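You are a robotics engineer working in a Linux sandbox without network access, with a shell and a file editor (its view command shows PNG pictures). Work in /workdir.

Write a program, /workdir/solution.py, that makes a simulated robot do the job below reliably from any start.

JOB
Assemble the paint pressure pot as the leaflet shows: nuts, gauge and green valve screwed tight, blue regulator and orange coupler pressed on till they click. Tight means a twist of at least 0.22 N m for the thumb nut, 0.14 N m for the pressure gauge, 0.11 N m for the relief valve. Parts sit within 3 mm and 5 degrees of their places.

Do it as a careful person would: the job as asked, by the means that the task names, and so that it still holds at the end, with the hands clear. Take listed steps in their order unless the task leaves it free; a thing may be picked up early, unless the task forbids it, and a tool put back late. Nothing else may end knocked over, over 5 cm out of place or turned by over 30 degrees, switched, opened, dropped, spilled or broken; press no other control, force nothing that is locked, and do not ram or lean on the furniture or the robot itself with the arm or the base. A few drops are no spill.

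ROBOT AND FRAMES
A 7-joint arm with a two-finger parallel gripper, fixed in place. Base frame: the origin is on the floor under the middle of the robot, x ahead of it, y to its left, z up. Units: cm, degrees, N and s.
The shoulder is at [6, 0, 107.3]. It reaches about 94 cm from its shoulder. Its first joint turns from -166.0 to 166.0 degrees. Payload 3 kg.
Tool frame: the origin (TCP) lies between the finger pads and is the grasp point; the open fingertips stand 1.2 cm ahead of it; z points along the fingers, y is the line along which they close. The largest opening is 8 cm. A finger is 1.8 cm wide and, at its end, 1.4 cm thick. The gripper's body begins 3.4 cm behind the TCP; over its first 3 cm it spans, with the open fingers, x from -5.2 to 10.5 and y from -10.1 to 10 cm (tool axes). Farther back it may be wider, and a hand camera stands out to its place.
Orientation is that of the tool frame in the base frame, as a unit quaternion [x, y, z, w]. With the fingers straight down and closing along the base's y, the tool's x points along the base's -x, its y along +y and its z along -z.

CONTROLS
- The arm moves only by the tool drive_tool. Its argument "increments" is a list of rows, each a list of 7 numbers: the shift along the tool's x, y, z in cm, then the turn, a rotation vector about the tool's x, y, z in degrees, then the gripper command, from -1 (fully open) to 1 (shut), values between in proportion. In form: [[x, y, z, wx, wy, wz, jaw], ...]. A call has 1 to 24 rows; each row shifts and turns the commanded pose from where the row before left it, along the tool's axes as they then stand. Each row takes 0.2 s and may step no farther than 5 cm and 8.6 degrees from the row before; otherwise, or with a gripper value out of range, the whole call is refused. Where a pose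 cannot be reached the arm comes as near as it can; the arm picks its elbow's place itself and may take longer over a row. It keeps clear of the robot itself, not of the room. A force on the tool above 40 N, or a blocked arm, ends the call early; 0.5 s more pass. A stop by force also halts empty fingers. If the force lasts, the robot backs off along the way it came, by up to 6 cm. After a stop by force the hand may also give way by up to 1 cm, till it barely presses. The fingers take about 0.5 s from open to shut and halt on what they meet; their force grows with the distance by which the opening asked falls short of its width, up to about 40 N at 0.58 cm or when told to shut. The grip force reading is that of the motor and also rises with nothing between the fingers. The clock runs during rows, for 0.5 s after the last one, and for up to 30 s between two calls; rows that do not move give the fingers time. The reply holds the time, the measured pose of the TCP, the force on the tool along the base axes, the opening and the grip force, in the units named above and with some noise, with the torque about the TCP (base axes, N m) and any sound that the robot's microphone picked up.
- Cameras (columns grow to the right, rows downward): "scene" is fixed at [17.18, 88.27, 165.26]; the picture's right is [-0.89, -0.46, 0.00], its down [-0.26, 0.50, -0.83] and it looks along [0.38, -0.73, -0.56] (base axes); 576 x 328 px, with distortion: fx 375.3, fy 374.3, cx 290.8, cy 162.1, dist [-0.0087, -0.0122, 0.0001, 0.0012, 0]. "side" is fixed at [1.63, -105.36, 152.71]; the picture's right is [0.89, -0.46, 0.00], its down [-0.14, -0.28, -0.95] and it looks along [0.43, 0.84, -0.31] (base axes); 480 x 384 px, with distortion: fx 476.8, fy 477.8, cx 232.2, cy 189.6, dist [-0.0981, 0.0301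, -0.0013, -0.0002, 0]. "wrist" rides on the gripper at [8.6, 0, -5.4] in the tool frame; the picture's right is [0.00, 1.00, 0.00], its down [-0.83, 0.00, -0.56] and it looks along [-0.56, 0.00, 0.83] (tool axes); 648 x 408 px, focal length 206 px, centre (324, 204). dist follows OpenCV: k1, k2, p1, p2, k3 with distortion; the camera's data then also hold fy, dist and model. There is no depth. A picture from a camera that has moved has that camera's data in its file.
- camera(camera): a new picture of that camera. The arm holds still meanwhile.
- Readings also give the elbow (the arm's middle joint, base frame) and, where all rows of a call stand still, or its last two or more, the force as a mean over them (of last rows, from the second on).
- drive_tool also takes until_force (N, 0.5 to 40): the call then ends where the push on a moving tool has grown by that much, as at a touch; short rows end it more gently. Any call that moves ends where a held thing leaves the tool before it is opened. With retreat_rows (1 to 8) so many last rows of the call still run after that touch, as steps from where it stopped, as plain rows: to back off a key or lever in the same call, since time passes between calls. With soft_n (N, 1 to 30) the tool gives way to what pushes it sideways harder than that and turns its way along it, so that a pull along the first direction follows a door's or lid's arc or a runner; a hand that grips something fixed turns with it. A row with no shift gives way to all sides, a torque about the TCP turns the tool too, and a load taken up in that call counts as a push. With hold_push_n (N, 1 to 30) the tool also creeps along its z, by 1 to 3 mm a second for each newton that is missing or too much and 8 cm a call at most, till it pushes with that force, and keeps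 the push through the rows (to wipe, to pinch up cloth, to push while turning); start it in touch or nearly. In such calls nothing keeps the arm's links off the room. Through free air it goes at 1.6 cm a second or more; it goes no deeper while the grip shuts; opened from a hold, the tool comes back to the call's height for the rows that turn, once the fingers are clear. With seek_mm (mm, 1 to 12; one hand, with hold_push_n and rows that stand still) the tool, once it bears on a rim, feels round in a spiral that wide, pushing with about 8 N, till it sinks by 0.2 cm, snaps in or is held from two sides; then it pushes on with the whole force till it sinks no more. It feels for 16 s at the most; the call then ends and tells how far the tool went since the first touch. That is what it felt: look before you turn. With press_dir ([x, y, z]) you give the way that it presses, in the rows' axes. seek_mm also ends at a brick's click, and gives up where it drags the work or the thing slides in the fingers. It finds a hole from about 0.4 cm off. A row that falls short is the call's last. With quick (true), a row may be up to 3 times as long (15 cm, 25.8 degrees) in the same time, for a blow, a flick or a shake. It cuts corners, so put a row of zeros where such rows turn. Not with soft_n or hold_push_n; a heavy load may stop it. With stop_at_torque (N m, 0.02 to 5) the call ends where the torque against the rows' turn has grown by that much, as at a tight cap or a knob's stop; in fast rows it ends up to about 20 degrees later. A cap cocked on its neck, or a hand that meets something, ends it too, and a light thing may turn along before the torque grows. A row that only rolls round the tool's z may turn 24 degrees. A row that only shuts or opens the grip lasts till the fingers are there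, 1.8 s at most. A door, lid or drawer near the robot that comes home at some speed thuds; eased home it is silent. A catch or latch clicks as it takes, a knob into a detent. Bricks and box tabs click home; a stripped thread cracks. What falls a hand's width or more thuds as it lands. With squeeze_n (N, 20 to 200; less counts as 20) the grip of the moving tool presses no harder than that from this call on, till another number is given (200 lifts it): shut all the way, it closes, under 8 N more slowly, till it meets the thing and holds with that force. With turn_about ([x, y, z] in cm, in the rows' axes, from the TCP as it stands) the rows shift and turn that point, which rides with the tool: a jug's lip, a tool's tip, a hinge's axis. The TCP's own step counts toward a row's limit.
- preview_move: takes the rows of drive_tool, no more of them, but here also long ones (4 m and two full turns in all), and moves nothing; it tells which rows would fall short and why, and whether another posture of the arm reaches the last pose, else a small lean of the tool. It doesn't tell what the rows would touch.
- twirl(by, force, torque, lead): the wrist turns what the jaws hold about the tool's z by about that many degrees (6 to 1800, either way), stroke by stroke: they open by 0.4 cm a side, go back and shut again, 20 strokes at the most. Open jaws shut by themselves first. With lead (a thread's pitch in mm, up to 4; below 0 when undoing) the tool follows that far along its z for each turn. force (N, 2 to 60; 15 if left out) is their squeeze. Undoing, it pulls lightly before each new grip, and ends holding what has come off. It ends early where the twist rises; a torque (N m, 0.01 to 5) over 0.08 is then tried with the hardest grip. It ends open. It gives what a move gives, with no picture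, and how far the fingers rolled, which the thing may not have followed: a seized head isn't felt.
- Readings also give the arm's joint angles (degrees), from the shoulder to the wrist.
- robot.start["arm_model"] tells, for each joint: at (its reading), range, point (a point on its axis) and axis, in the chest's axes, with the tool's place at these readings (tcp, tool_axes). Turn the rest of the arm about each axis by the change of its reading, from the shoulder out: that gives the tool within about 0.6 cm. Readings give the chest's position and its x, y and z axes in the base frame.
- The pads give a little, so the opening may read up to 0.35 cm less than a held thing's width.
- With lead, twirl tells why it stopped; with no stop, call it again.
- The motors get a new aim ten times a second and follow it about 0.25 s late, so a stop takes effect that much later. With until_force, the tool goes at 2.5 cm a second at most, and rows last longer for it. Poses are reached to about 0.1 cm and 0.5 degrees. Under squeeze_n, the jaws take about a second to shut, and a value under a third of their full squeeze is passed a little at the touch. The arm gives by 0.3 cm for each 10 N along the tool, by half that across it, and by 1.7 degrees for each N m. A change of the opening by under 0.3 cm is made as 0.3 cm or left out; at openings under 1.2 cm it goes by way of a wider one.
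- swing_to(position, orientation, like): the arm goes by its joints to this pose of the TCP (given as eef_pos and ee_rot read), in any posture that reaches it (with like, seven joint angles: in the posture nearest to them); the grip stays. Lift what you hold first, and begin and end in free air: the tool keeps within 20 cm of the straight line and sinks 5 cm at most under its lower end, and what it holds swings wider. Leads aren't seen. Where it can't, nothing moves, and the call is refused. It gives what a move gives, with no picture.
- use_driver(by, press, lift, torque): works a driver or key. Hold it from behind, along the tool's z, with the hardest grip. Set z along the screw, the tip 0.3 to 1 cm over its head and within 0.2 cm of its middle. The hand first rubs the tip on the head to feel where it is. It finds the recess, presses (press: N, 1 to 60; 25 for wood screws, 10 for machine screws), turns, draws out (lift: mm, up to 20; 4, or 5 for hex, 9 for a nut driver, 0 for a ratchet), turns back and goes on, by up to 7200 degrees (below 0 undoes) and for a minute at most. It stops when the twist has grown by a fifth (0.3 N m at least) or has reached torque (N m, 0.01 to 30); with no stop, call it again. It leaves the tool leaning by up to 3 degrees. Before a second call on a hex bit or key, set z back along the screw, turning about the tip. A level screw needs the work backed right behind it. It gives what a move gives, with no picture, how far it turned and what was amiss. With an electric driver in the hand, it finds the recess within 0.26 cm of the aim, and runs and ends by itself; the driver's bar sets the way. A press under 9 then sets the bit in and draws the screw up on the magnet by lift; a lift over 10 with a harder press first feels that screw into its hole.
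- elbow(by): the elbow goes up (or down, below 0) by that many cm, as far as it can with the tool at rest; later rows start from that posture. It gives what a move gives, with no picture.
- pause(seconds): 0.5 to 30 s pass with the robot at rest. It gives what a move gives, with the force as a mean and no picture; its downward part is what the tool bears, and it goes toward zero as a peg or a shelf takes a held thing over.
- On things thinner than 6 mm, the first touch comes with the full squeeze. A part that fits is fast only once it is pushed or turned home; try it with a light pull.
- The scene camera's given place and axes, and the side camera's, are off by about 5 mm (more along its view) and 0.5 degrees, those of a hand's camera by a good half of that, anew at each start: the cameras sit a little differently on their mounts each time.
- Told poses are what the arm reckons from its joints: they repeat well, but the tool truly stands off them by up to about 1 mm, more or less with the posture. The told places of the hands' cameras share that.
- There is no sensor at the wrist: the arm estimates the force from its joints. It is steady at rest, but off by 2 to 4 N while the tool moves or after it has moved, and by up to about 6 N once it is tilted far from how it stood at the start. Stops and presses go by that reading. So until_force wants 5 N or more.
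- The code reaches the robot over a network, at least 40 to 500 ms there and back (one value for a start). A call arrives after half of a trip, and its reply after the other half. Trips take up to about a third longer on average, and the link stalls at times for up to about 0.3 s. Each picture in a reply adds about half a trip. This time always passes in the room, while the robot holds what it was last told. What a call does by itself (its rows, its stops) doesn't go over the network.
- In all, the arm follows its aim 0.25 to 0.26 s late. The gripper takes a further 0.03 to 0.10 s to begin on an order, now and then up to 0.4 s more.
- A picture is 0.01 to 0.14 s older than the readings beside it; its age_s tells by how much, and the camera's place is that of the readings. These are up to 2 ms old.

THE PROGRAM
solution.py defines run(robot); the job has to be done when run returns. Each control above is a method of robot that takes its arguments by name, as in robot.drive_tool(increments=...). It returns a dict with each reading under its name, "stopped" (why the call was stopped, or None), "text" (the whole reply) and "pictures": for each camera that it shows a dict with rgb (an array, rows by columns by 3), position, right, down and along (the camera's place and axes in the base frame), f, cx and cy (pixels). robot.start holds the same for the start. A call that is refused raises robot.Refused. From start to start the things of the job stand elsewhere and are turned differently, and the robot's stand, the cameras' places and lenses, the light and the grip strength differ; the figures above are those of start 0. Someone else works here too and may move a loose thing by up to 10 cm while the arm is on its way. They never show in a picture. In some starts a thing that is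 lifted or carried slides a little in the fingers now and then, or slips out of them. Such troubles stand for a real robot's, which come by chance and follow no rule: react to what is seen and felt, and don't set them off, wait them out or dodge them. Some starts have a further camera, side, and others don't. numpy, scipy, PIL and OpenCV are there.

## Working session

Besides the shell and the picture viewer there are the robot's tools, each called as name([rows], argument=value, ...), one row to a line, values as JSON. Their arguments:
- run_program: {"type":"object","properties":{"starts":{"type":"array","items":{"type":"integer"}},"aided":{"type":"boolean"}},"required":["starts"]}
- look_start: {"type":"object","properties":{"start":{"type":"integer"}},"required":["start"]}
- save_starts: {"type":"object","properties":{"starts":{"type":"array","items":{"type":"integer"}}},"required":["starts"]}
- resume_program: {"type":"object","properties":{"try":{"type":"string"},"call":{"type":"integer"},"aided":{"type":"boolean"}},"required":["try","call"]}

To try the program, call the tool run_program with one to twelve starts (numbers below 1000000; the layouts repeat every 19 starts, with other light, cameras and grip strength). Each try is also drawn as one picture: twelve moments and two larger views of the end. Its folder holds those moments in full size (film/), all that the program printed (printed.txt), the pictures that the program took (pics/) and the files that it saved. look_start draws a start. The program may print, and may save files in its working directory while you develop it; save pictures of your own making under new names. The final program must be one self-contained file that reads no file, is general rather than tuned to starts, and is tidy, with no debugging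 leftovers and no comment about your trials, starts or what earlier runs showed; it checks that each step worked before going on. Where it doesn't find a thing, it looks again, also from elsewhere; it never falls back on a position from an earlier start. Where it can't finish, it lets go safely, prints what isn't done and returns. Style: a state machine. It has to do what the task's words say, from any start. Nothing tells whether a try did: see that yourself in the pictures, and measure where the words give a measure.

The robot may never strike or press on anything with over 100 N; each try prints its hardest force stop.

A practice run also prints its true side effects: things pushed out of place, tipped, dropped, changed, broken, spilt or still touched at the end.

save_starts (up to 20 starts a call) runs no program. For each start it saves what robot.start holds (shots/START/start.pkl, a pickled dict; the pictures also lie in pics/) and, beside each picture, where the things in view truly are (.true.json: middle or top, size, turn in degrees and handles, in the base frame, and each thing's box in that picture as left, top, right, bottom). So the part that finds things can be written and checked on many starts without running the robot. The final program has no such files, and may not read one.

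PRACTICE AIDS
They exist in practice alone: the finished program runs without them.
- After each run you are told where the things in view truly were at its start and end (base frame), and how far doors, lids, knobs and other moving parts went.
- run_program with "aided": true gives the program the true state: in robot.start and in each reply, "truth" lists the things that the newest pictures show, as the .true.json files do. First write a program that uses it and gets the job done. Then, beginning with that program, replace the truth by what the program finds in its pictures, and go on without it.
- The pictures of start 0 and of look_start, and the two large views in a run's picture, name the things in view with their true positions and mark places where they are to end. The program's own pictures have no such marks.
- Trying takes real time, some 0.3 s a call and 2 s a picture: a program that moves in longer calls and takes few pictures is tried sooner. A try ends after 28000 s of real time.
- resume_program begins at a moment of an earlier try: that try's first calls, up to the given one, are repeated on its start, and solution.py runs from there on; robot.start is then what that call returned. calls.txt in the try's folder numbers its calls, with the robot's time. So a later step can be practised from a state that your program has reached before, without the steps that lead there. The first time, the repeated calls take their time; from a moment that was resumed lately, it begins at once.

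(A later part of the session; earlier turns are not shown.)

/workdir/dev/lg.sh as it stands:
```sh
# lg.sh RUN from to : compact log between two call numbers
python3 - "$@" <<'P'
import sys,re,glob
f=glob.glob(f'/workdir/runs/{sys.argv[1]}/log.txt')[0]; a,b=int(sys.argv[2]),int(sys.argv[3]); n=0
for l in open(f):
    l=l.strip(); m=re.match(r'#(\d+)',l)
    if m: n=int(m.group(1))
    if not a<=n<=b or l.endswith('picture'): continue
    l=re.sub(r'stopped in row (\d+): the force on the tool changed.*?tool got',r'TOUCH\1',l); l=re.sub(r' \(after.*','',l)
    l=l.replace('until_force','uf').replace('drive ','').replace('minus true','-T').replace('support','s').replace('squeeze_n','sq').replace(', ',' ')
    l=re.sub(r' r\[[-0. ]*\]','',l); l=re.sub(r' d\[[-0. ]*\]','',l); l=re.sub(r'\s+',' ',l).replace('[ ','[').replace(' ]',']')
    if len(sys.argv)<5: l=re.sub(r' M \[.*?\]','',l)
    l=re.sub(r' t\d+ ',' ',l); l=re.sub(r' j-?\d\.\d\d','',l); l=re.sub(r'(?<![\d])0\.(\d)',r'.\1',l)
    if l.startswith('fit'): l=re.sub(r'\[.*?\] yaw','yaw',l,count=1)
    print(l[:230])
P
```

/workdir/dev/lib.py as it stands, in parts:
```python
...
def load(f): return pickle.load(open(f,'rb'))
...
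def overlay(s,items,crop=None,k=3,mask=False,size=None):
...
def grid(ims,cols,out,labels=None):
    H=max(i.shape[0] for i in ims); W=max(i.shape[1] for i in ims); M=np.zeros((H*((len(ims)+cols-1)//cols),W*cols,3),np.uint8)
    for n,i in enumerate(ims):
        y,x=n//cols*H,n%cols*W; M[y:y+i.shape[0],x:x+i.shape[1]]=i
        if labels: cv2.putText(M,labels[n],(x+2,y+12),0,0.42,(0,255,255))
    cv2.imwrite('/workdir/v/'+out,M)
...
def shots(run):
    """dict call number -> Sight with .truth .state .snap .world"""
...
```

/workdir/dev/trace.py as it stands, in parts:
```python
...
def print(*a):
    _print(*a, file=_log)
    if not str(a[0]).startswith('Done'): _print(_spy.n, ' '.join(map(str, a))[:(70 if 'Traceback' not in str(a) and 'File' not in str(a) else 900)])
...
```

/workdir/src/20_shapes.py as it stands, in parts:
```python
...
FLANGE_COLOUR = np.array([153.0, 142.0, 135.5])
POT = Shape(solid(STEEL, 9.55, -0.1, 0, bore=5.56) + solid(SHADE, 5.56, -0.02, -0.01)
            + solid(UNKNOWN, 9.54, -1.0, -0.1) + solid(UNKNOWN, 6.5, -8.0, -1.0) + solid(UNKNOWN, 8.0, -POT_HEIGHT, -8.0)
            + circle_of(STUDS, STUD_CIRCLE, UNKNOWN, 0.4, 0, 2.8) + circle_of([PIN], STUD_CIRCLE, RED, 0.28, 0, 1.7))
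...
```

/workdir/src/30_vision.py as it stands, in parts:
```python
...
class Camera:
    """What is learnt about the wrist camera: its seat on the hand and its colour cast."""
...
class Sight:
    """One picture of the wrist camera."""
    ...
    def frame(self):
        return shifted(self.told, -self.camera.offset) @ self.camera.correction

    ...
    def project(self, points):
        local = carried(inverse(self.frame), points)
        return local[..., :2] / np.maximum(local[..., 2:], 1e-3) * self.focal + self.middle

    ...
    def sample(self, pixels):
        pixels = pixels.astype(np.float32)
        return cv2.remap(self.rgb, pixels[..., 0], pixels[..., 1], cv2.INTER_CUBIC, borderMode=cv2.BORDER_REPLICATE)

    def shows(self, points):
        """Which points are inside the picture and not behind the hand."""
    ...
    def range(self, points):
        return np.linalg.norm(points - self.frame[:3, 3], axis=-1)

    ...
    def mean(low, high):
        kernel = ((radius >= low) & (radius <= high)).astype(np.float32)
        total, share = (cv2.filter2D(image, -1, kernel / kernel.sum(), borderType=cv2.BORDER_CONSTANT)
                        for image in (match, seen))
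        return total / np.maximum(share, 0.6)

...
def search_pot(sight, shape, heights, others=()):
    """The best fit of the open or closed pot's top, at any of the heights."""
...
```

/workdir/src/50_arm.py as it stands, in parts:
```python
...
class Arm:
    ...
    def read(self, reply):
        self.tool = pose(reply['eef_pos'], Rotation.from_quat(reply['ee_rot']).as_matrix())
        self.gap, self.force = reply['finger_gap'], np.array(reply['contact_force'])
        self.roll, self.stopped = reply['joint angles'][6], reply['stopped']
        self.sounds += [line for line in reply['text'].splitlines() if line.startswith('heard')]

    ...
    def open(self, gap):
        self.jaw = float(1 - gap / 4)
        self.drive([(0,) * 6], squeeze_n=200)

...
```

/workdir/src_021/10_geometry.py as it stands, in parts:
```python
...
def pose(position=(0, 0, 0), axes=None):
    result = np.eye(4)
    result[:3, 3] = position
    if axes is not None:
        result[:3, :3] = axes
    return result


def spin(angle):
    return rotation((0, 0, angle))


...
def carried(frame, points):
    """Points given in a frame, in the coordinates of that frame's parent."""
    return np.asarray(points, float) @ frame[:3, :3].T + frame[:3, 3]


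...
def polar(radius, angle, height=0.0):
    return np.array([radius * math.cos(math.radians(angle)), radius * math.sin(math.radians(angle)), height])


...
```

run_program(starts=[72,73,74,75,76,77], aided=true)

```text
start 72: the program ran to its end; ended at 1002 s after 490 calls; force stops 0; side effects: pp tube was dropped, not set down; pp gauge was dropped, not set down; pp liner was dropped, not set down; picture: runs/022_start72/film.png
truly, at the start (base frame, cm): lid gasket middle [79.4, 33.7, 98.7], turned -45.0 degrees; pot liner middle [61.5, 36.1, 102.3], turned -45.0 degrees; pot lid middle [31.5, 78.1, 99.9], turned -45.0 degrees; brass washer middle [12.7, 67.2, 98.5], turned -45.0 degrees; brass washer middle [17.7, 62.2, 98.5], turned -45.0 degrees; brass washer middle [22.6, 57.3, 98.5], turned -45.0 degrees; pickup tube middle [68.2, 24.4, 104.8], turned -45.0 degrees; thumb nut middle [17.1, 71.3, 98.9], turned -45.0 degrees; thumb nut middle [22.0, 66.4, 98.9], turned -45.0 degrees; thumb nut middle [27.0, 61.4, 98.9], turned -45.0 degrees; pressure gauge middle [61.5, 19.1, 99.8], turned -45.0 degrees; relief valve middle [56.9, 23.7, 99.6], turned -45.0 degrees; air regulator middle [66.5, 14.1, 100.2], turned -45.0 degrees; hose coupler middle [52.7, 27.9, 99.4], turned -45.0 degrees; pressure pot body middle [45.3, 47.4, 103.6], turned -45.0 degrees
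truly, at the end (base frame, cm): lid gasket middle [45.3, 47.4, 107.1], turned -45.0 degrees; pot liner middle [45.3, 47.4, 103.9], turned -46.0 degrees; pot lid middle [45.3, 47.4, 109.7], turned -44.0 degrees; brass washer middle [12.7, 67.2, 98.5], turned -45.0 degrees; brass washer middle [50.9, 53.2, 108.4], turned -47.0 degrees; brass washer middle [22.2, 55.8, 98.2], turned -34.0 degrees; pickup tube middle [45.3, 47.4, 107.4], turned 59.0 degrees; thumb nut middle [17.1, 71.3, 98.9], turned -45.0 degrees; thumb nut middle [51.1, 53.3, 109.9], turned 63.0 degrees; thumb nut middle [27.3, 58.4, 99.0], turned -53.0 degrees; pressure gauge middle [44.1, 51.9, 112.2], turned 153.0 degrees; relief valve middle [42.1, 44.1, 112.0], turned 149.0 degrees; air regulator middle [49.9, 46.3, 112.7], turned -88.0 degrees; hose coupler middle [45.3, 47.5, 115.4], turned -36.0 degrees; pressure pot body middle [45.3, 47.4, 103.6], turned -45.0 degrees
truly, parts that move: palm sander switch turns from 0 (shut) to 50 (open) degrees: -0 at the start, -0 to -0 on the way, -0 at the end; cordless driver battery catch turns from 0 (shut) to 20 (open) degrees: -0 at the start, -0 to -0 on the way, -0 at the end
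54 CARRY: practice drop of the liner
116 CARRY: practice drop of the washer
147 CARRY: practice drop of the nut
264 CARRY: practice drop of the gauge
372 CARRY: practice drop of the tube
420 CARRY: practice drop of the coupler
490 The pot is assembled.
calls 490 t 1002 cpu 67

start 73: the program ran to its end; ended at 1234 s after 507 calls; force stops 0; side effects: none; picture: runs/022_start73/film.png
truly, at the start (base frame, cm): lid gasket middle [72.3, 19.6, 98.7], turned -45.0 degrees; pot liner middle [54.4, 21.9, 102.3], turned -45.0 degrees; pot lid middle [24.4, 64.0, 99.9], turned -45.0 degrees; brass washer middle [5.7, 53.0, 98.5], turned -45.0 degrees; brass washer middle [10.6, 48.1, 98.5], turned -45.0 degrees; brass washer middle [15.6, 43.1, 98.5], turned -45.0 degrees; pickup tube middle [61.2, 10.3, 104.8], turned -45.0 degrees; thumb nut middle [10.0, 57.2, 98.9], turned -45.0 degrees; thumb nut middle [15.0, 52.2, 98.9], turned -45.0 degrees; thumb nut middle [19.9, 47.3, 98.9], turned -45.0 degrees; pressure gauge middle [54.4, 4.9, 99.8], turned -45.0 degrees; relief valve middle [49.9, 9.5, 99.6], turned -45.0 degrees; air regulator middle [59.4, 0.0, 100.2], turned -45.0 degrees; hose coupler middle [45.6, 13.8, 99.4], turned -45.0 degrees; pressure pot body middle [38.2, 33.2, 103.6], turned -45.0 degrees; pressure pot work board middle [44.9, 40.0, 97.0], turned -45.0 degrees
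truly, at the end (base frame, cm): lid gasket middle [35.7, 36.9, 107.1], turned -23.0 degrees; pot liner middle [35.8, 36.8, 103.9], turned -37.0 degrees; pot lid middle [35.7, 36.8, 109.7], turned -38.0 degrees; brass washer middle [5.7, 53.0, 98.5], turned -45.0 degrees; brass washer middle [40.6, 43.2, 108.4], turned -38.0 degrees; brass washer middle [22.0, 42.3, 97.8], turned -45.0 degrees; pickup tube middle [35.7, 36.8, 107.4], turned -8.0 degrees; thumb nut middle [10.0, 57.2, 98.9], turned -45.0 degrees; thumb nut middle [40.7, 43.2, 109.9], turned -15.0 degrees; thumb nut middle [30.3, 44.1, 98.9], turned 2.0 degrees; pressure gauge middle [33.9, 41.2, 112.2], turned 131.0 degrees; relief valve middle [32.8, 33.1, 112.0], turned 75.0 degrees; air regulator middle [40.3, 36.2, 112.7], turned -38.0 degrees; hose coupler middle [35.7, 36.8, 115.4], turned -35.0 degrees; pressure pot body middle [35.6, 36.8, 103.6], turned -38.0 degrees; pressure pot work board middle [44.9, 40.0, 97.0], turned -45.0 degrees
truly, parts that move: palm sander switch turns from 0 (shut) to 50 (open) degrees: -0 at the start, -0 to -0 on the way, -0 at the end
64 CARRY: practice drop of the lid
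107 CARRY: practice drop of the washer
140 CARRY: practice drop of the nut
212 CARRY: practice drop of the valve
372 CARRY: practice drop of the tube
396 SET_DOWN: the tube has left the hand
439 CARRY: practice drop of the coupler
507 The pot is assembled.
calls 507 t 1234 cpu 128

start 74: the program ran to its end; ended at 1079 s after 496 calls; force stops 0; side effects: pp regulator on the floor; pp liner was dropped, not set down; pp gasket was dropped, not set down; pp regulator was dropped, not set down; pp tube was dropped, not set down; pp gauge was dropped, not set down; picture: runs/022_start74/film.png
truly, at the start (base frame, cm): lid gasket middle [70.0, -17.3, 98.7], turned -90.0 degrees; pot liner middle [59.0, -3.0, 102.3], turned -90.0 degrees; pot lid middle [67.5, 48.0, 99.9], turned -90.0 degrees; brass washer middle [46.5, 53.5, 98.5], turned -90.0 degrees; brass washer middle [46.5, 46.5, 98.5], turned -90.0 degrees; brass washer middle [46.5, 39.5, 98.5], turned -90.0 degrees; pickup tube middle [55.5, -16.0, 104.8], turned -90.0 degrees; thumb nut middle [52.5, 53.3, 98.9], turned -90.0 degrees; thumb nut middle [52.5, 46.3, 98.9], turned -90.0 degrees; thumb nut middle [52.5, 39.3, 98.9], turned -90.0 degrees; pressure gauge middle [47.0, -15.0, 99.8], turned -90.0 degrees; relief valve middle [47.0, -8.5, 99.6], turned -90.0 degrees; air regulator middle [47.0, -22.0, 100.2], turned -90.0 degrees; hose coupler middle [47.0, -2.5, 99.4], turned -90.0 degrees; pressure pot body middle [55.5, 16.5, 103.6], turned -90.0 degrees; leaflet middle [78.7, 16.5, 115.4], turned -90.0 degrees
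truly, at the end (base frame, cm): lid gasket middle [55.6, 16.4, 107.1], turned -90.0 degrees; pot liner middle [55.5, 16.4, 103.9], turned -91.0 degrees; pot lid middle [55.5, 16.4, 109.7], turned -91.0 degrees; brass washer middle [46.5, 53.5, 98.5], turned -90.0 degrees; brass washer middle [63.7, 16.3, 108.4], turned -91.0 degrees; brass washer middle [49.2, 36.0, 97.8], turned -90.0 degrees; pickup tube middle [55.5, 16.4, 107.4], turned -61.0 degrees; thumb nut middle [52.5, 53.3, 98.9], turned -90.0 degrees; thumb nut middle [52.5, 46.3, 98.9], turned -90.0 degrees; thumb nut middle [63.8, 16.3, 109.9], turned 21.0 degrees; pressure gauge middle [58.0, 20.5, 112.2], turned -93.0 degrees; relief valve middle [50.8, 16.5, 112.0], turned -44.0 degrees; air regulator middle [54.4, -19.3, 1.6], turned -74.0 degrees; hose coupler middle [55.5, 16.4, 115.4], turned -92.0 degrees; pressure pot body middle [55.6, 16.5, 103.6], turned -91.0 degrees; leaflet middle [78.7, 16.5, 115.4], turned -90.0 degrees
truly, parts that move: palm sander switch turns from 0 (shut) to 50 (open) degrees: -0 at the start, -0 to -0 on the way, -0 at the end
25 CARRY: practice drop of the gasket
64 CARRY: practice drop of the liner
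127 CARRY: practice drop of the washer
254 CARRY: practice drop of the gauge
342 CARRY: practice drop of the tube
450 CARRY: practice drop of the regulator
491 A regulator is nowhere to be seen.
491 SKIP regulator
496 The pot is assembled.
calls 496 t 1079 cpu 130

start 75: the program ran to its end; ended at 1578 s after 802 calls; force stops 0; side effects: pp regulator was dropped, not set down; pp gauge was dropped, not set down; pp lid was dropped, not set down; picture: runs/022_start75/film.png
truly, at the start (base frame, cm): lid gasket middle [72.3, 19.6, 98.7], turned -45.0 degrees; pot liner middle [54.4, 21.9, 102.3], turned -45.0 degrees; pot lid middle [24.4, 64.0, 99.9], turned -45.0 degrees; brass washer middle [5.7, 53.0, 98.5], turned -45.0 degrees; brass washer middle [10.6, 48.1, 98.5], turned -45.0 degrees; brass washer middle [15.6, 43.1, 98.5], turned -45.0 degrees; pickup tube middle [61.2, 10.3, 104.8], turned -45.0 degrees; thumb nut middle [10.0, 57.2, 98.9], turned -45.0 degrees; thumb nut middle [15.0, 52.2, 98.9], turned -45.0 degrees; thumb nut middle [19.9, 47.3, 98.9], turned -45.0 degrees; pressure gauge middle [54.4, 4.9, 99.8], turned -45.0 degrees; relief valve middle [49.9, 9.5, 99.6], turned -45.0 degrees; air regulator middle [59.4, 0.0, 100.2], turned -45.0 degrees; hose coupler middle [45.6, 13.8, 99.4], turned -45.0 degrees; pressure pot body middle [38.2, 33.2, 103.6], turned -45.0 degrees; pressure pot work board middle [44.9, 40.0, 97.0], turned -45.0 degrees
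truly, at the end (base frame, cm): lid gasket middle [37.4, 36.4, 107.1], turned -33.0 degrees; pot liner middle [37.4, 36.4, 103.9], turned -48.0 degrees; pot lid middle [37.3, 36.5, 109.7], turned -49.0 degrees; brass washer middle [5.7, 53.0, 98.5], turned -45.0 degrees; brass washer middle [10.6, 48.1, 98.5], turned -45.0 degrees; brass washer middle [43.4, 41.8, 108.4], turned -48.0 degrees; pickup tube middle [53.5, 0.5, 98.2], turned 116.0 degrees; thumb nut middle [10.0, 57.2, 98.9], turned -45.0 degrees; thumb nut middle [43.6, 41.9, 109.9], turned 19.0 degrees; thumb nut middle [21.8, 46.7, 98.9], turned -35.0 degrees; pressure gauge middle [36.4, 41.1, 112.2], turned 26.0 degrees; relief valve middle [33.8, 33.4, 112.0], turned 92.0 degrees; air regulator middle [41.7, 35.0, 112.7], turned 12.0 degrees; hose coupler middle [45.6, 13.8, 99.4], turned -45.0 degrees; pressure pot body middle [37.4, 36.5, 103.6], turned -49.0 degrees; pressure pot work board middle [44.9, 40.0, 97.0], turned -45.0 degrees
truly, parts that move: palm sander switch turns from 0 (shut) to 50 (open) degrees: -0 at the start, -0 to -0 on the way, -0 at the end
64 CARRY: practice drop of the lid
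149 CARRY: practice drop of the nut
223 CARRY: practice drop of the valve
283 CARRY: practice drop of the gauge
409 CARRY: practice drop of the tube
678 SKIP tube
691 CARRY: practice drop of the regulator
712 CARRY: stopped in row 8: the held thing left the tool; the commanded p
802 The pot is assembled.
calls 802 t 1578 cpu 141

start 76: the program ran to its end; ended at 1097 s after 562 calls; force stops 0; side effects: pp regulator was dropped, not set down; pp tube was dropped, not set down; pp gauge was dropped, not set down; picture: runs/022_start76/film.png
truly, at the start (base frame, cm): lid gasket middle [75.0, -22.3, 98.7], turned -90.0 degrees; pot liner middle [64.0, -8.0, 102.3], turned -90.0 degrees; pot lid middle [72.5, 43.0, 99.9], turned -90.0 degrees; brass washer middle [51.5, 48.5, 98.5], turned -90.0 degrees; brass washer middle [51.5, 41.5, 98.5], turned -90.0 degrees; brass washer middle [51.5, 34.5, 98.5], turned -90.0 degrees; pickup tube middle [60.5, -21.0, 104.8], turned -90.0 degrees; thumb nut middle [57.5, 48.3, 98.9], turned -90.0 degrees; thumb nut middle [57.5, 41.3, 98.9], turned -90.0 degrees; thumb nut middle [57.5, 34.3, 98.9], turned -90.0 degrees; pressure gauge middle [52.0, -20.0, 99.8], turned -90.0 degrees; relief valve middle [52.0, -13.5, 99.6], turned -90.0 degrees; air regulator middle [52.0, -27.0, 100.2], turned -90.0 degrees; hose coupler middle [52.0, -7.5, 99.4], turned -90.0 degrees; pressure pot body middle [60.5, 11.5, 103.6], turned -90.0 degrees; leaflet middle [83.7, 11.5, 115.4], turned -90.0 degrees
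truly, at the end (base frame, cm): lid gasket middle [60.6, 11.4, 107.1], turned -76.0 degrees; pot liner middle [60.5, 11.4, 103.9], turned -91.0 degrees; pot lid middle [60.6, 11.5, 109.7], turned -91.0 degrees; brass washer middle [51.5, 48.5, 98.5], turned -90.0 degrees; brass washer middle [59.4, 24.4, 97.8], turned -90.0 degrees; pickup tube middle [60.6, 11.6, 107.4], turned -106.0 degrees; thumb nut middle [57.6, 48.1, 98.9], turned -90.0 degrees; thumb nut middle [61.3, 47.2, 98.8], turned -65.0 degrees; thumb nut middle [68.7, 11.6, 109.9], turned 91.0 degrees; pressure gauge middle [63.1, 15.5, 112.2], turned 138.0 degrees; relief valve middle [56.0, 11.6, 112.0], turned -45.0 degrees; air regulator middle [62.9, 7.4, 112.7], turned -97.0 degrees; hose coupler middle [60.6, 11.6, 115.4], turned -94.0 degrees; pressure pot body middle [60.6, 11.5, 103.6], turned -91.0 degrees; leaflet middle [83.7, 11.5, 115.4], turned -90.0 degrees; pressure pot work board middle [70.0, 11.5, 97.0], turned -90.0 degrees
truly, parts that move: palm sander switch turns from 0 (shut) to 50 (open) degrees: -0 at the start, -0 to -0 on the way, -0 at the end
83 CARRY: practice drop of the washer
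120 CARRY: practice drop of the nut
132 CARRY: stopped in row 4: the held thing left the tool; the commanded p
266 CARRY: practice drop of the gauge
329 CARRY: practice drop of the tube
382 INSERT: the tube does not go in
385 CARRY: stopped in row 16: the held thing left the tool; the commanded 
393 VERIFY: the tube is not on its seat
473 CARRY: practice drop of the coupler
523 CARRY: practice drop of the regulator
562 The pot is assembled.
calls 562 t 1097 cpu 84

start 77: the program ran to its end; ended at 48 s after 31 calls; force stops 0; side effects: none; picture: runs/022_start77/film.png
truly, at the start (base frame, cm): lid gasket middle [75.0, -22.3, 98.7], turned -90.0 degrees; pot liner middle [64.0, -8.0, 102.3], turned -90.0 degrees; pot lid middle [72.5, 43.0, 99.9], turned -90.0 degrees; brass washer middle [51.5, 48.5, 98.5], turned -90.0 degrees; brass washer middle [51.5, 41.5, 98.5], turned -90.0 degrees; brass washer middle [51.5, 34.5, 98.5], turned -90.0 degrees; pickup tube middle [60.5, -21.0, 104.8], turned -90.0 degrees; thumb nut middle [57.5, 48.3, 98.9], turned -90.0 degrees; thumb nut middle [57.5, 41.3, 98.9], turned -90.0 degrees; thumb nut middle [57.5, 34.3, 98.9], turned -90.0 degrees; pressure gauge middle [52.0, -20.0, 99.8], turned -90.0 degrees; relief valve middle [52.0, -13.5, 99.6], turned -90.0 degrees; air regulator middle [52.0, -27.0, 100.2], turned -90.0 degrees; hose coupler middle [52.0, -7.5, 99.4], turned -90.0 degrees; pressure pot body middle [60.5, 11.5, 103.6], turned -90.0 degrees
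truly, at the end (base frame, cm): lid gasket middle [75.0, -22.3, 98.7], turned -90.0 degrees; pot liner middle [64.0, -8.0, 102.3], turned -90.0 degrees; pot lid middle [72.5, 43.0, 99.9], turned -90.0 degrees; brass washer middle [51.5, 48.5, 98.5], turned -90.0 degrees; brass washer middle [51.5, 41.5, 98.5], turned -90.0 degrees; brass washer middle [51.5, 34.5, 98.5], turned -90.0 degrees; pickup tube middle [60.5, -21.0, 104.8], turned -90.0 degrees; thumb nut middle [57.5, 48.3, 98.9], turned -90.0 degrees; thumb nut middle [57.5, 41.3, 98.9], turned -90.0 degrees; thumb nut middle [57.5, 34.3, 98.9], turned -90.0 degrees; pressure gauge middle [52.0, -20.0, 99.8], turned -90.0 degrees; relief valve middle [52.0, -13.5, 99.6], turned -90.0 degrees; air regulator middle [52.0, -27.0, 100.2], turned -90.0 degrees; hose coupler middle [52.0, -7.5, 99.4], turned -90.0 degrees
29 The pot is nowhere to be seen.
31 Not done: gasket on the flange; liner into the pot; lid on, red hole o
calls 31 t 48 cpu 9
```

```bash
cd /workdir; bash dev/lg.sh 022_start77 0 31 | cut -c1-150 | head -24; python3 - <<'P'
exec(open('/workdir/dev/lib.py').read())
S=shots('022_start77'); print([(n,s.state) for n,s in S.items()])
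ns=list(S)[:6]
grid([cv2.resize(np.ascontiguousarray(S[n].raw[::-1,::-1,::-1]),None,fx=.75,fy=.75) for n in ns],3,'a.png',[str(n) for n in ns])
P
```

```text
== find_pot gasket on the flange
#2 n8 d[-16.35 21.63 -1.74] r[1. 12. -12.] -> [57.28 11.39 127.31] F [-.4 -1.7 -.4] gap 7.99 J7 .9
#4 n8 d[10.75 -24. 1.97] r[-3. -12. 30.] -> [46.02 -12.81 127.29] F [-.5 -1.5 -1.1] gap 7.99 J7 1.6
#6 n8 d[-9. 24.63 -1.44] r[3. 12. -30.] -> [57.3 11.25 127.35] F [.9 -1.5 -.7] gap 7.99 J7 .7
#8 n4 d[10.47 3.86 1.51] r[0. -12. -5.] -> [46.03 12.46 127.34] F [1.0 -1.6 -.1] gap 7.99 J7 -4.1
#10 n4 d[-10.24 -4.46 -.77] r[-0. 12. 5.] -> [57.16 10.85 127.42] F [.2 -.6 -.2] gap 7.99 J7 .7
#12 n10 d[10.62 31.4 2.32] r[4. -11. -40.] -> [31.61 33.15 127.34] F [1.6 -.5 -.5] gap 7.99 J7 -10.4
#14 n10 d[-8.55 -32.5 -2.01] r[-4. 11. 41.] -> [57.67 10.8 127.44] F [-.1 -.5 .1] gap 7.99 J7 .7
#16 n4 d[10.75 4.35 1.56] r[1. -12. -6.] -> [46.03 12.42 127.42] F [.3 -.8 -1.8] gap 7.99 J7 -3.8
#18 n4 d[-10.27 -4.42 -.71] r[-1. 12. 5.] -> [57.22 10.97 127.29] F [.8 -1.7 -.8] gap 7.99 J7 .6
#20 n8 d[10.64 -23.62 1.86] r[-3. -12. 30.] -> [45.99 -12.82 127.44] F [1.2 -1.0 .4] gap 7.99 J7 2.1
#22 n8 d[-9. 24.57 -1.41] r[3. 11. -30.] -> [57.2 11.2 127.36] F [-1.1 -1.7 -1.1] gap 7.99 J7 .7
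#24 n14 d[10.06 -47.67 3.91] r[-6. -10. 65.] -> [31.44 -33.54 127.31] F [.4 .7 -.9] gap 7.99 J7 8.3
#26 n8 d[1.19 -24.84 -.1] r[0. 0. 35.] -> [7.71 -41.95 127.42] F [1.7 -1.0 -1.0] gap 7.99 J7 15.4
#28 n8 d[1.12 24.8 .02] r[-0. -0. -35.] -> [31.5 -33.35 127.31] F [-.3 -1.1 -1.5] gap 7.99 J7 7.9
The pot is nowhere to be seen.
== finish gasket on the flange
#30 n1 sq=200 -> [31.46 -33.37 127.31] F [-.3 -1.2 -1.3] gap 7.99 J7 8.0
#31 n8 d[0. 0. -4.] uf=13 -> [31.42 -33.39 131.34] F [.8 -1.3 .4] gap 7.99 J7 7.4
Not done: gasket on the flange; liner into the pot; lid on red hole over the pin; washer 1 on its stud; thumb nut 1 screwed tight; green relief valve 
[(1, 'find_pot'), (3, 'find_pot'), (5, 'find_pot'), (7, 'find_pot'), (9, 'find_pot'), (11, 'find_pot'), (13, 'find_pot'), (15, 'find_pot'), (17, 'find_pot'), (19, 'find_pot'), (21, 'find_pot'), (23, 'find_pot'), (25, 'find_pot'), (27, 'find_pot'), (29, 'find_pot')]
```

View /workdir/v/a.png

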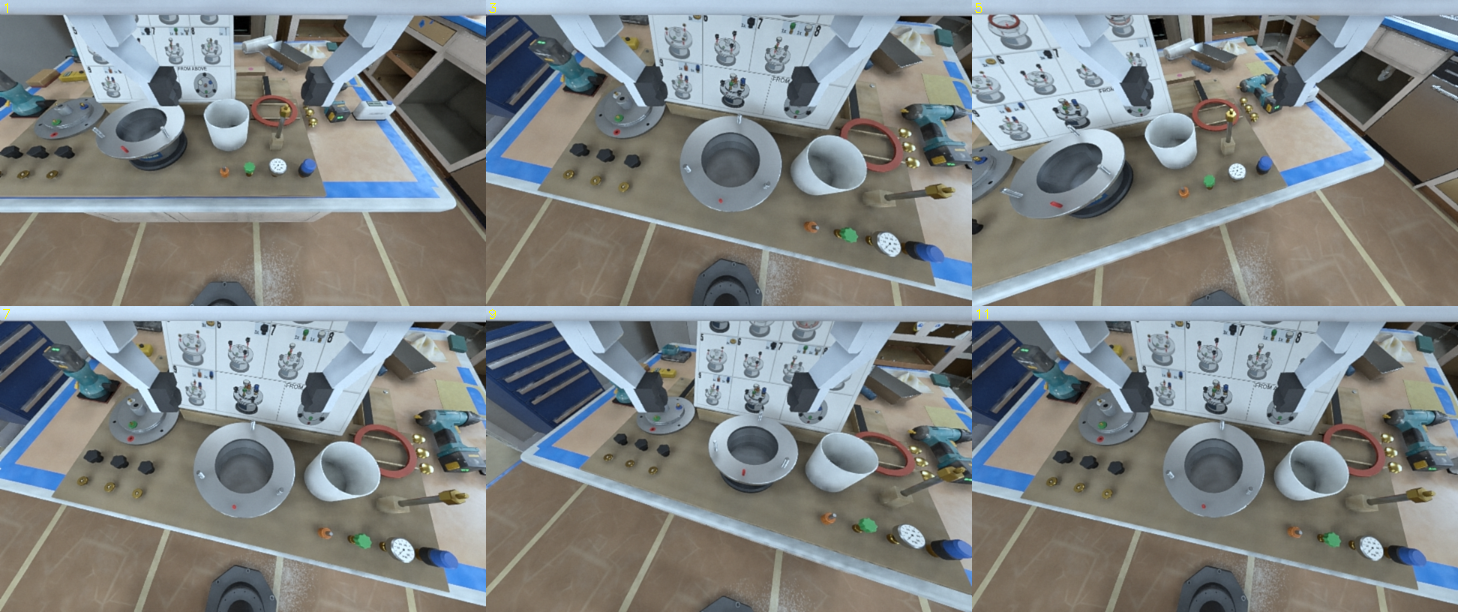

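```bash
cd /workdir; python3 - <<'P'
exec(open('/workdir/dev/lib.py').read())
S=shots('022_start77'); ims=[]
for n in (3,7):
    s=S[n]; f=search_pot(s,POT,[106.8]); print(n,f.support,f.count,f.frame[:3,3]); ims.append(overlay(s,[(POT,f.frame,[])],size=450))
    fl=carried(f.frame,[polar(r,a) for r in (6.3,7,9) for a in range(5,360,10)]); st=np.median(s.sample(s.project(fl)[None])[0],0); bd=np.median(s.sample(s.project(carried(f.frame,[polar(r,a,-9.2) for r in (17,19) for a in range(140,220,10)]))[None])[0],0)
    print('steel',st,'board',bd,cv2.cvtColor(np.array([[st,bd]],np.float32),cv2.COLOR_RGB2HSV),'gains',FLANGE_COLOUR/st)
grid(ims,2,'a.png')
for r in sorted(glob.glob('runs/0[12][129]_start*')):
    try:
        d=load(r+'/shots.pkl'); S=shots(os.path.basename(r)); s=S[3]; f=search_pot(s,POT,[106.8]); print(r[-2:],d[-1]['snap']['gains'].round(2),round(f.support,2),end=' | ')
    except Exception as e: pass
P
```

```text
3 0.6957446808510638 470 [ 60.032  11.716 106.874]
steel [136.77  149.182 158.278] board [122.557 109.395  98.537] [[[205.373   0.136 158.278]
  [ 27.122   0.196 122.557]]] gains [1.119 0.952 0.856]
7 0.6723404255319149 470 [ 60.139  11.646 106.877]
steel [146.355 159.111 169.265] board [130.425 116.813 106.297] [[[206.593   0.135 169.265]
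  [ 26.15    0.185 130.425]]] gains [1.045 0.892 0.801]
57 [1.02 1.09 1.15] 1.0 | 58 [0.89 0.9  0.93] 1.0 | 59 [1.05 1.07 1.09] 1.0 | 61 [1.08 1.06 1.09] 1.0 | 62 [1.03 1.02 1.01] 1.0 | 63 [1.09 1.04 1.02] 1.0 | 64 [1.02 1.04 1.09] 1.0 | 65 [0.71 0.7  0.7 ] 0.99 | 66 [1.14 1.06 1.01] 1.0 | 67 [1.04 1.01 0.99] 1.0 | 68 [0.97 0.99 1.01] 0.0 | 69 [1.06 1.07 1.09] 1.0 | 70 [0.83 0.82 0.81] 0.0 | 71 [1.18 1.15 1.15] 1.0 | 72 [0.91 0.87 0.87] 1.0 | 73 [0.91 0.87 0.84] 1.0 | 74 [1.09 1.08 1.08] 1.0 | 75 [0.94 0.92 0.93] 1.0 | 76 [1.05 1.05 1.07] 1.0 | 77 [1. 1. 1.] 0.7 | 
```

View /workdir/v/a.png

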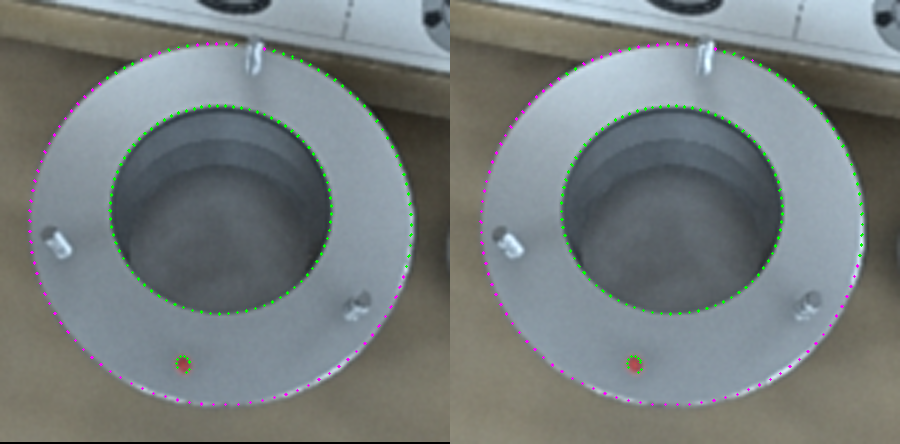

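save_starts(starts=[100,101,102,103,104,105,106,107,108,109,110,111,112,113,114,115,116,117,118,119])

```text
shots/100: start.pkl, pics/000_scene.true.json, pics/000_wrist.true.json, pics/000_side.true.json
shots/101: start.pkl, pics/000_scene.true.json, pics/000_wrist.true.json, pics/000_side.true.json
shots/102: start.pkl, pics/000_scene.true.json, pics/000_wrist.true.json, pics/000_side.true.json
shots/103: start.pkl, pics/000_scene.true.json, pics/000_wrist.true.json, pics/000_side.true.json
shots/104: start.pkl, pics/000_scene.true.json, pics/000_wrist.true.json, pics/000_side.true.json
shots/105: start.pkl, pics/000_scene.true.json, pics/000_wrist.true.json, pics/000_side.true.json
shots/106: start.pkl, pics/000_scene.true.json, pics/000_wrist.true.json, pics/000_side.true.json
shots/107: start.pkl, pics/000_scene.true.json, pics/000_wrist.true.json, pics/000_side.true.json
shots/108: start.pkl, pics/000_scene.true.json, pics/000_wrist.true.json, pics/000_side.true.json
shots/109: start.pkl, pics/000_scene.true.json, pics/000_wrist.true.json, pics/000_side.true.json
shots/110: start.pkl, pics/000_scene.true.json, pics/000_wrist.true.json, pics/000_side.true.json
shots/111: start.pkl, pics/000_scene.true.json, pics/000_wrist.true.json, pics/000_side.true.json
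shots/112: start.pkl, pics/000_scene.true.json, pics/000_wrist.true.json, pics/000_side.true.json
shots/113: start.pkl, pics/000_scene.true.json, pics/000_wrist.true.json, pics/000_side.true.json
shots/114: start.pkl, pics/000_scene.true.json, pics/000_wrist.true.json, pics/000_side.true.json
shots/115: start.pkl, pics/000_scene.true.json, pics/000_wrist.true.json, pics/000_side.true.json
shots/116: start.pkl, pics/000_scene.true.json, pics/000_wrist.true.json, pics/000_side.true.json
shots/117: start.pkl, pics/000_scene.true.json, pics/000_wrist.true.json, pics/000_side.true.json
shots/118: start.pkl, pics/000_scene.true.json, pics/000_wrist.true.json, pics/000_side.true.json
shots/119: start.pkl, pics/000_scene.true.json, pics/000_wrist.true.json, pics/000_side.true.json
```

save_starts(starts=[120,121,122,123,124,125,126,127,128,129,130,131,132,133,134,135,136,137,138,139])

```text
shots/120: start.pkl, pics/000_scene.true.json, pics/000_wrist.true.json, pics/000_side.true.json
shots/121: start.pkl, pics/000_scene.true.json, pics/000_wrist.true.json, pics/000_side.true.json
shots/122: start.pkl, pics/000_scene.true.json, pics/000_wrist.true.json, pics/000_side.true.json
shots/123: start.pkl, pics/000_scene.true.json, pics/000_wrist.true.json, pics/000_side.true.json
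shots/124: start.pkl, pics/000_scene.true.json, pics/000_wrist.true.json, pics/000_side.true.json
shots/125: start.pkl, pics/000_scene.true.json, pics/000_wrist.true.json, pics/000_side.true.json
shots/126: start.pkl, pics/000_scene.true.json, pics/000_wrist.true.json, pics/000_side.true.json
shots/127: start.pkl, pics/000_scene.true.json, pics/000_wrist.true.json, pics/000_side.true.json
shots/128: start.pkl, pics/000_scene.true.json, pics/000_wrist.true.json, pics/000_side.true.json
shots/129: start.pkl, pics/000_scene.true.json, pics/000_wrist.true.json, pics/000_side.true.json
shots/130: start.pkl, pics/000_scene.true.json, pics/000_wrist.true.json, pics/000_side.true.json
shots/131: start.pkl, pics/000_scene.true.json, pics/000_wrist.true.json, pics/000_side.true.json
shots/132: start.pkl, pics/000_scene.true.json, pics/000_wrist.true.json, pics/000_side.true.json
shots/133: start.pkl, pics/000_scene.true.json, pics/000_wrist.true.json, pics/000_side.true.json
shots/134: start.pkl, pics/000_scene.true.json, pics/000_wrist.true.json, pics/000_side.true.json
shots/135: start.pkl, pics/000_scene.true.json, pics/000_wrist.true.json, pics/000_side.true.json
shots/136: start.pkl, pics/000_scene.true.json, pics/000_wrist.true.json, pics/000_side.true.json
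shots/137: start.pkl, pics/000_scene.true.json, pics/000_wrist.true.json, pics/000_side.true.json
shots/138: start.pkl, pics/000_scene.true.json, pics/000_wrist.true.json, pics/000_side.true.json
shots/139: start.pkl, pics/000_scene.true.json, pics/000_wrist.true.json, pics/000_side.true.json
```

save_starts(starts=[140,141,142,143,144,145,146,147,148,149,150,151,152,153,154,155,156,157,158,159])

```text
shots/140: start.pkl, pics/000_scene.true.json, pics/000_wrist.true.json, pics/000_side.true.json
shots/141: start.pkl, pics/000_scene.true.json, pics/000_wrist.true.json, pics/000_side.true.json
shots/142: start.pkl, pics/000_scene.true.json, pics/000_wrist.true.json, pics/000_side.true.json
shots/143: start.pkl, pics/000_scene.true.json, pics/000_wrist.true.json, pics/000_side.true.json
shots/144: start.pkl, pics/000_scene.true.json, pics/000_wrist.true.json, pics/000_side.true.json
shots/145: start.pkl, pics/000_scene.true.json, pics/000_wrist.true.json, pics/000_side.true.json
shots/146: start.pkl, pics/000_scene.true.json, pics/000_wrist.true.json, pics/000_side.true.json
shots/147: start.pkl, pics/000_scene.true.json, pics/000_wrist.true.json, pics/000_side.true.json
shots/148: start.pkl, pics/000_scene.true.json, pics/000_wrist.true.json, pics/000_side.true.json
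shots/149: start.pkl, pics/000_scene.true.json, pics/000_wrist.true.json, pics/000_side.true.json
shots/150: start.pkl, pics/000_scene.true.json, pics/000_wrist.true.json, pics/000_side.true.json
shots/151: start.pkl, pics/000_scene.true.json, pics/000_wrist.true.json, pics/000_side.true.json
shots/152: start.pkl, pics/000_scene.true.json, pics/000_wrist.true.json, pics/000_side.true.json
shots/153: start.pkl, pics/000_scene.true.json, pics/000_wrist.true.json, pics/000_side.true.json
shots/154: start.pkl, pics/000_scene.true.json, pics/000_wrist.true.json, pics/000_side.true.json
shots/155: start.pkl, pics/000_scene.true.json, pics/000_wrist.true.json, pics/000_side.true.json
shots/156: start.pkl, pics/000_scene.true.json, pics/000_wrist.true.json, pics/000_side.true.json
shots/157: start.pkl, pics/000_scene.true.json, pics/000_wrist.true.json, pics/000_side.true.json
shots/158: start.pkl, pics/000_scene.true.json, pics/000_wrist.true.json, pics/000_side.true.json
shots/159: start.pkl, pics/000_scene.true.json, pics/000_wrist.true.json, pics/000_side.true.json
```

```bash
cd /workdir; ls shots | tr '\n' ' '; cat > dev/t12.py <<'P'
exec(open('/workdir/dev/lib.py').read())
def start_sight(st):
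    d=load(f'/workdir/shots/{st}/start.pkl'); tool=pose(d['eef_pos'],Rotation.from_quat(d['ee_rot']).as_matrix())
    T=sum((json.load(open(f))['things'] for f in glob.glob(f'/workdir/shots/{st}/pics/*.true.json')),[])
    t=[t for t in T if 'pot lid' in t['name'] or 'liner' in t['name']][0]; B=spin(t['yaw']+90)
    c=np.array(t['centre'])-B@((12,31.5,0) if 'lid' in t['name'] else (3.5,-19.5,0))
    s=Sight(Camera(),d['pictures']['wrist'],tool,8.); s.raw=d['pictures']['wrist']['rgb']; s.pot=pose((*c[:2],106.8),B); s.pic=d['pictures']['wrist']; return s
if __name__=='__main__':
  R=[];ims=[]
  for st in sorted(map(int,os.listdir('shots'))):
    s=start_sight(st); fl=carried(s.pot,[polar(r,a) for r in (6.3,7,9) for a in range(5,360,10)]); ok=s.shows(fl)
    steel=np.median(s.sample(s.project(fl)[None])[0][ok],0) if ok.sum()>20 else np.full(3,np.nan); hand=np.median(s.rgb[-6:,200:450].reshape(-1,3),0)
    R.append((st,*steel,*hand,np.abs(cv2.Laplacian(s.raw[-8:,200:450,1].astype(np.float32),-1)).mean())); ims.append(cv2.resize(np.ascontiguousarray(s.raw[::-1,::-1,::-1]),(162,102),interpolation=cv2.INTER_AREA))
  R=np.array(R); np.save('/tmp/R.npy',R); grid(ims,9,'a.png',[str(int(r[0])) for r in R])
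  cs,ch=np.log(R[:,3]/R[:,1]),np.log(R[:,6]/R[:,4]); gs,gh=np.log(R[:,2]**2/R[:,1]/R[:,3])/2,np.log(R[:,5]**2/R[:,4]/R[:,6])/2; ok=np.isfinite(cs)
  print('n',ok.sum(),'of',len(R)); print('B/R steel',np.nanpercentile(cs,[0,5,50,95,100]),'hand',np.percentile(ch,[0,5,50,95,100]),'diff',np.nanpercentile(cs-ch,[0,5,50,95,100]))
  print('G steel',np.nanpercentile(gs,[0,5,50,95,100]),'diff',np.nanpercentile(gs-gh,[0,5,50,95,100])); print('bright steel',np.nanpercentile(R[:,2],[0,5,50,95,100]),'hand',np.percentile(R[:,5],[0,5,50,95,100]),'ratio',np.nanpercentile(R[:,2]/R[:,5],[0,5,50,95,100]))
  for name,v in (('B/R',np.nan_to_num(cs,nan=-.1)),('bright',np.nan_to_num(R[:,2],nan=150)),('noise',R[:,7])): o=v.argsort(); print(name,'low',R[o[:5],0],'high',R[o[-5:],0], v[o[[0,-1]]])
P
python3 dev/t12.py
```

```text
0 1 10 100 101 102 103 104 105 106 107 108 109 11 110 111 112 113 114 115 116 117 118 119 12 120 121 122 123 124 125 126 127 128 129 13 130 131 132 133 134 135 136 137 138 139 14 140 141 142 143 144 145 146 147 148 149 15 150 151 152 153 154 155 156 157 158 159 16 17 18 2 3 4 5 6 7 8 9 n 76 of 79
B/R steel [-0.26  -0.218 -0.111 -0.004  0.037] hand [-0.132 -0.056  0.028  0.108  0.143] diff [-0.219 -0.209 -0.137 -0.03  -0.004]
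G steel [-0.062 -0.028 -0.006  0.012  0.026] diff [-0.007 -0.001  0.012  0.022  0.032]
bright steel [102.25  118.992 154.575 201.698 224.356] hand [129.23  141.933 183.544 230.837 254.788] ratio [0.611 0.687 0.867 1.064 1.122]
B/R low [ 18. 119. 143.  17. 121.] high [131.   0. 148. 141. 103.] [-0.26   0.037]
bright low [154. 102. 143. 112.   2.] high [  3. 159. 110. 128. 131.] [102.25  224.356]
noise low [131. 157.   5. 133.   1.] high [148. 159. 123. 154. 134.] [ 1.277 22.242]
```

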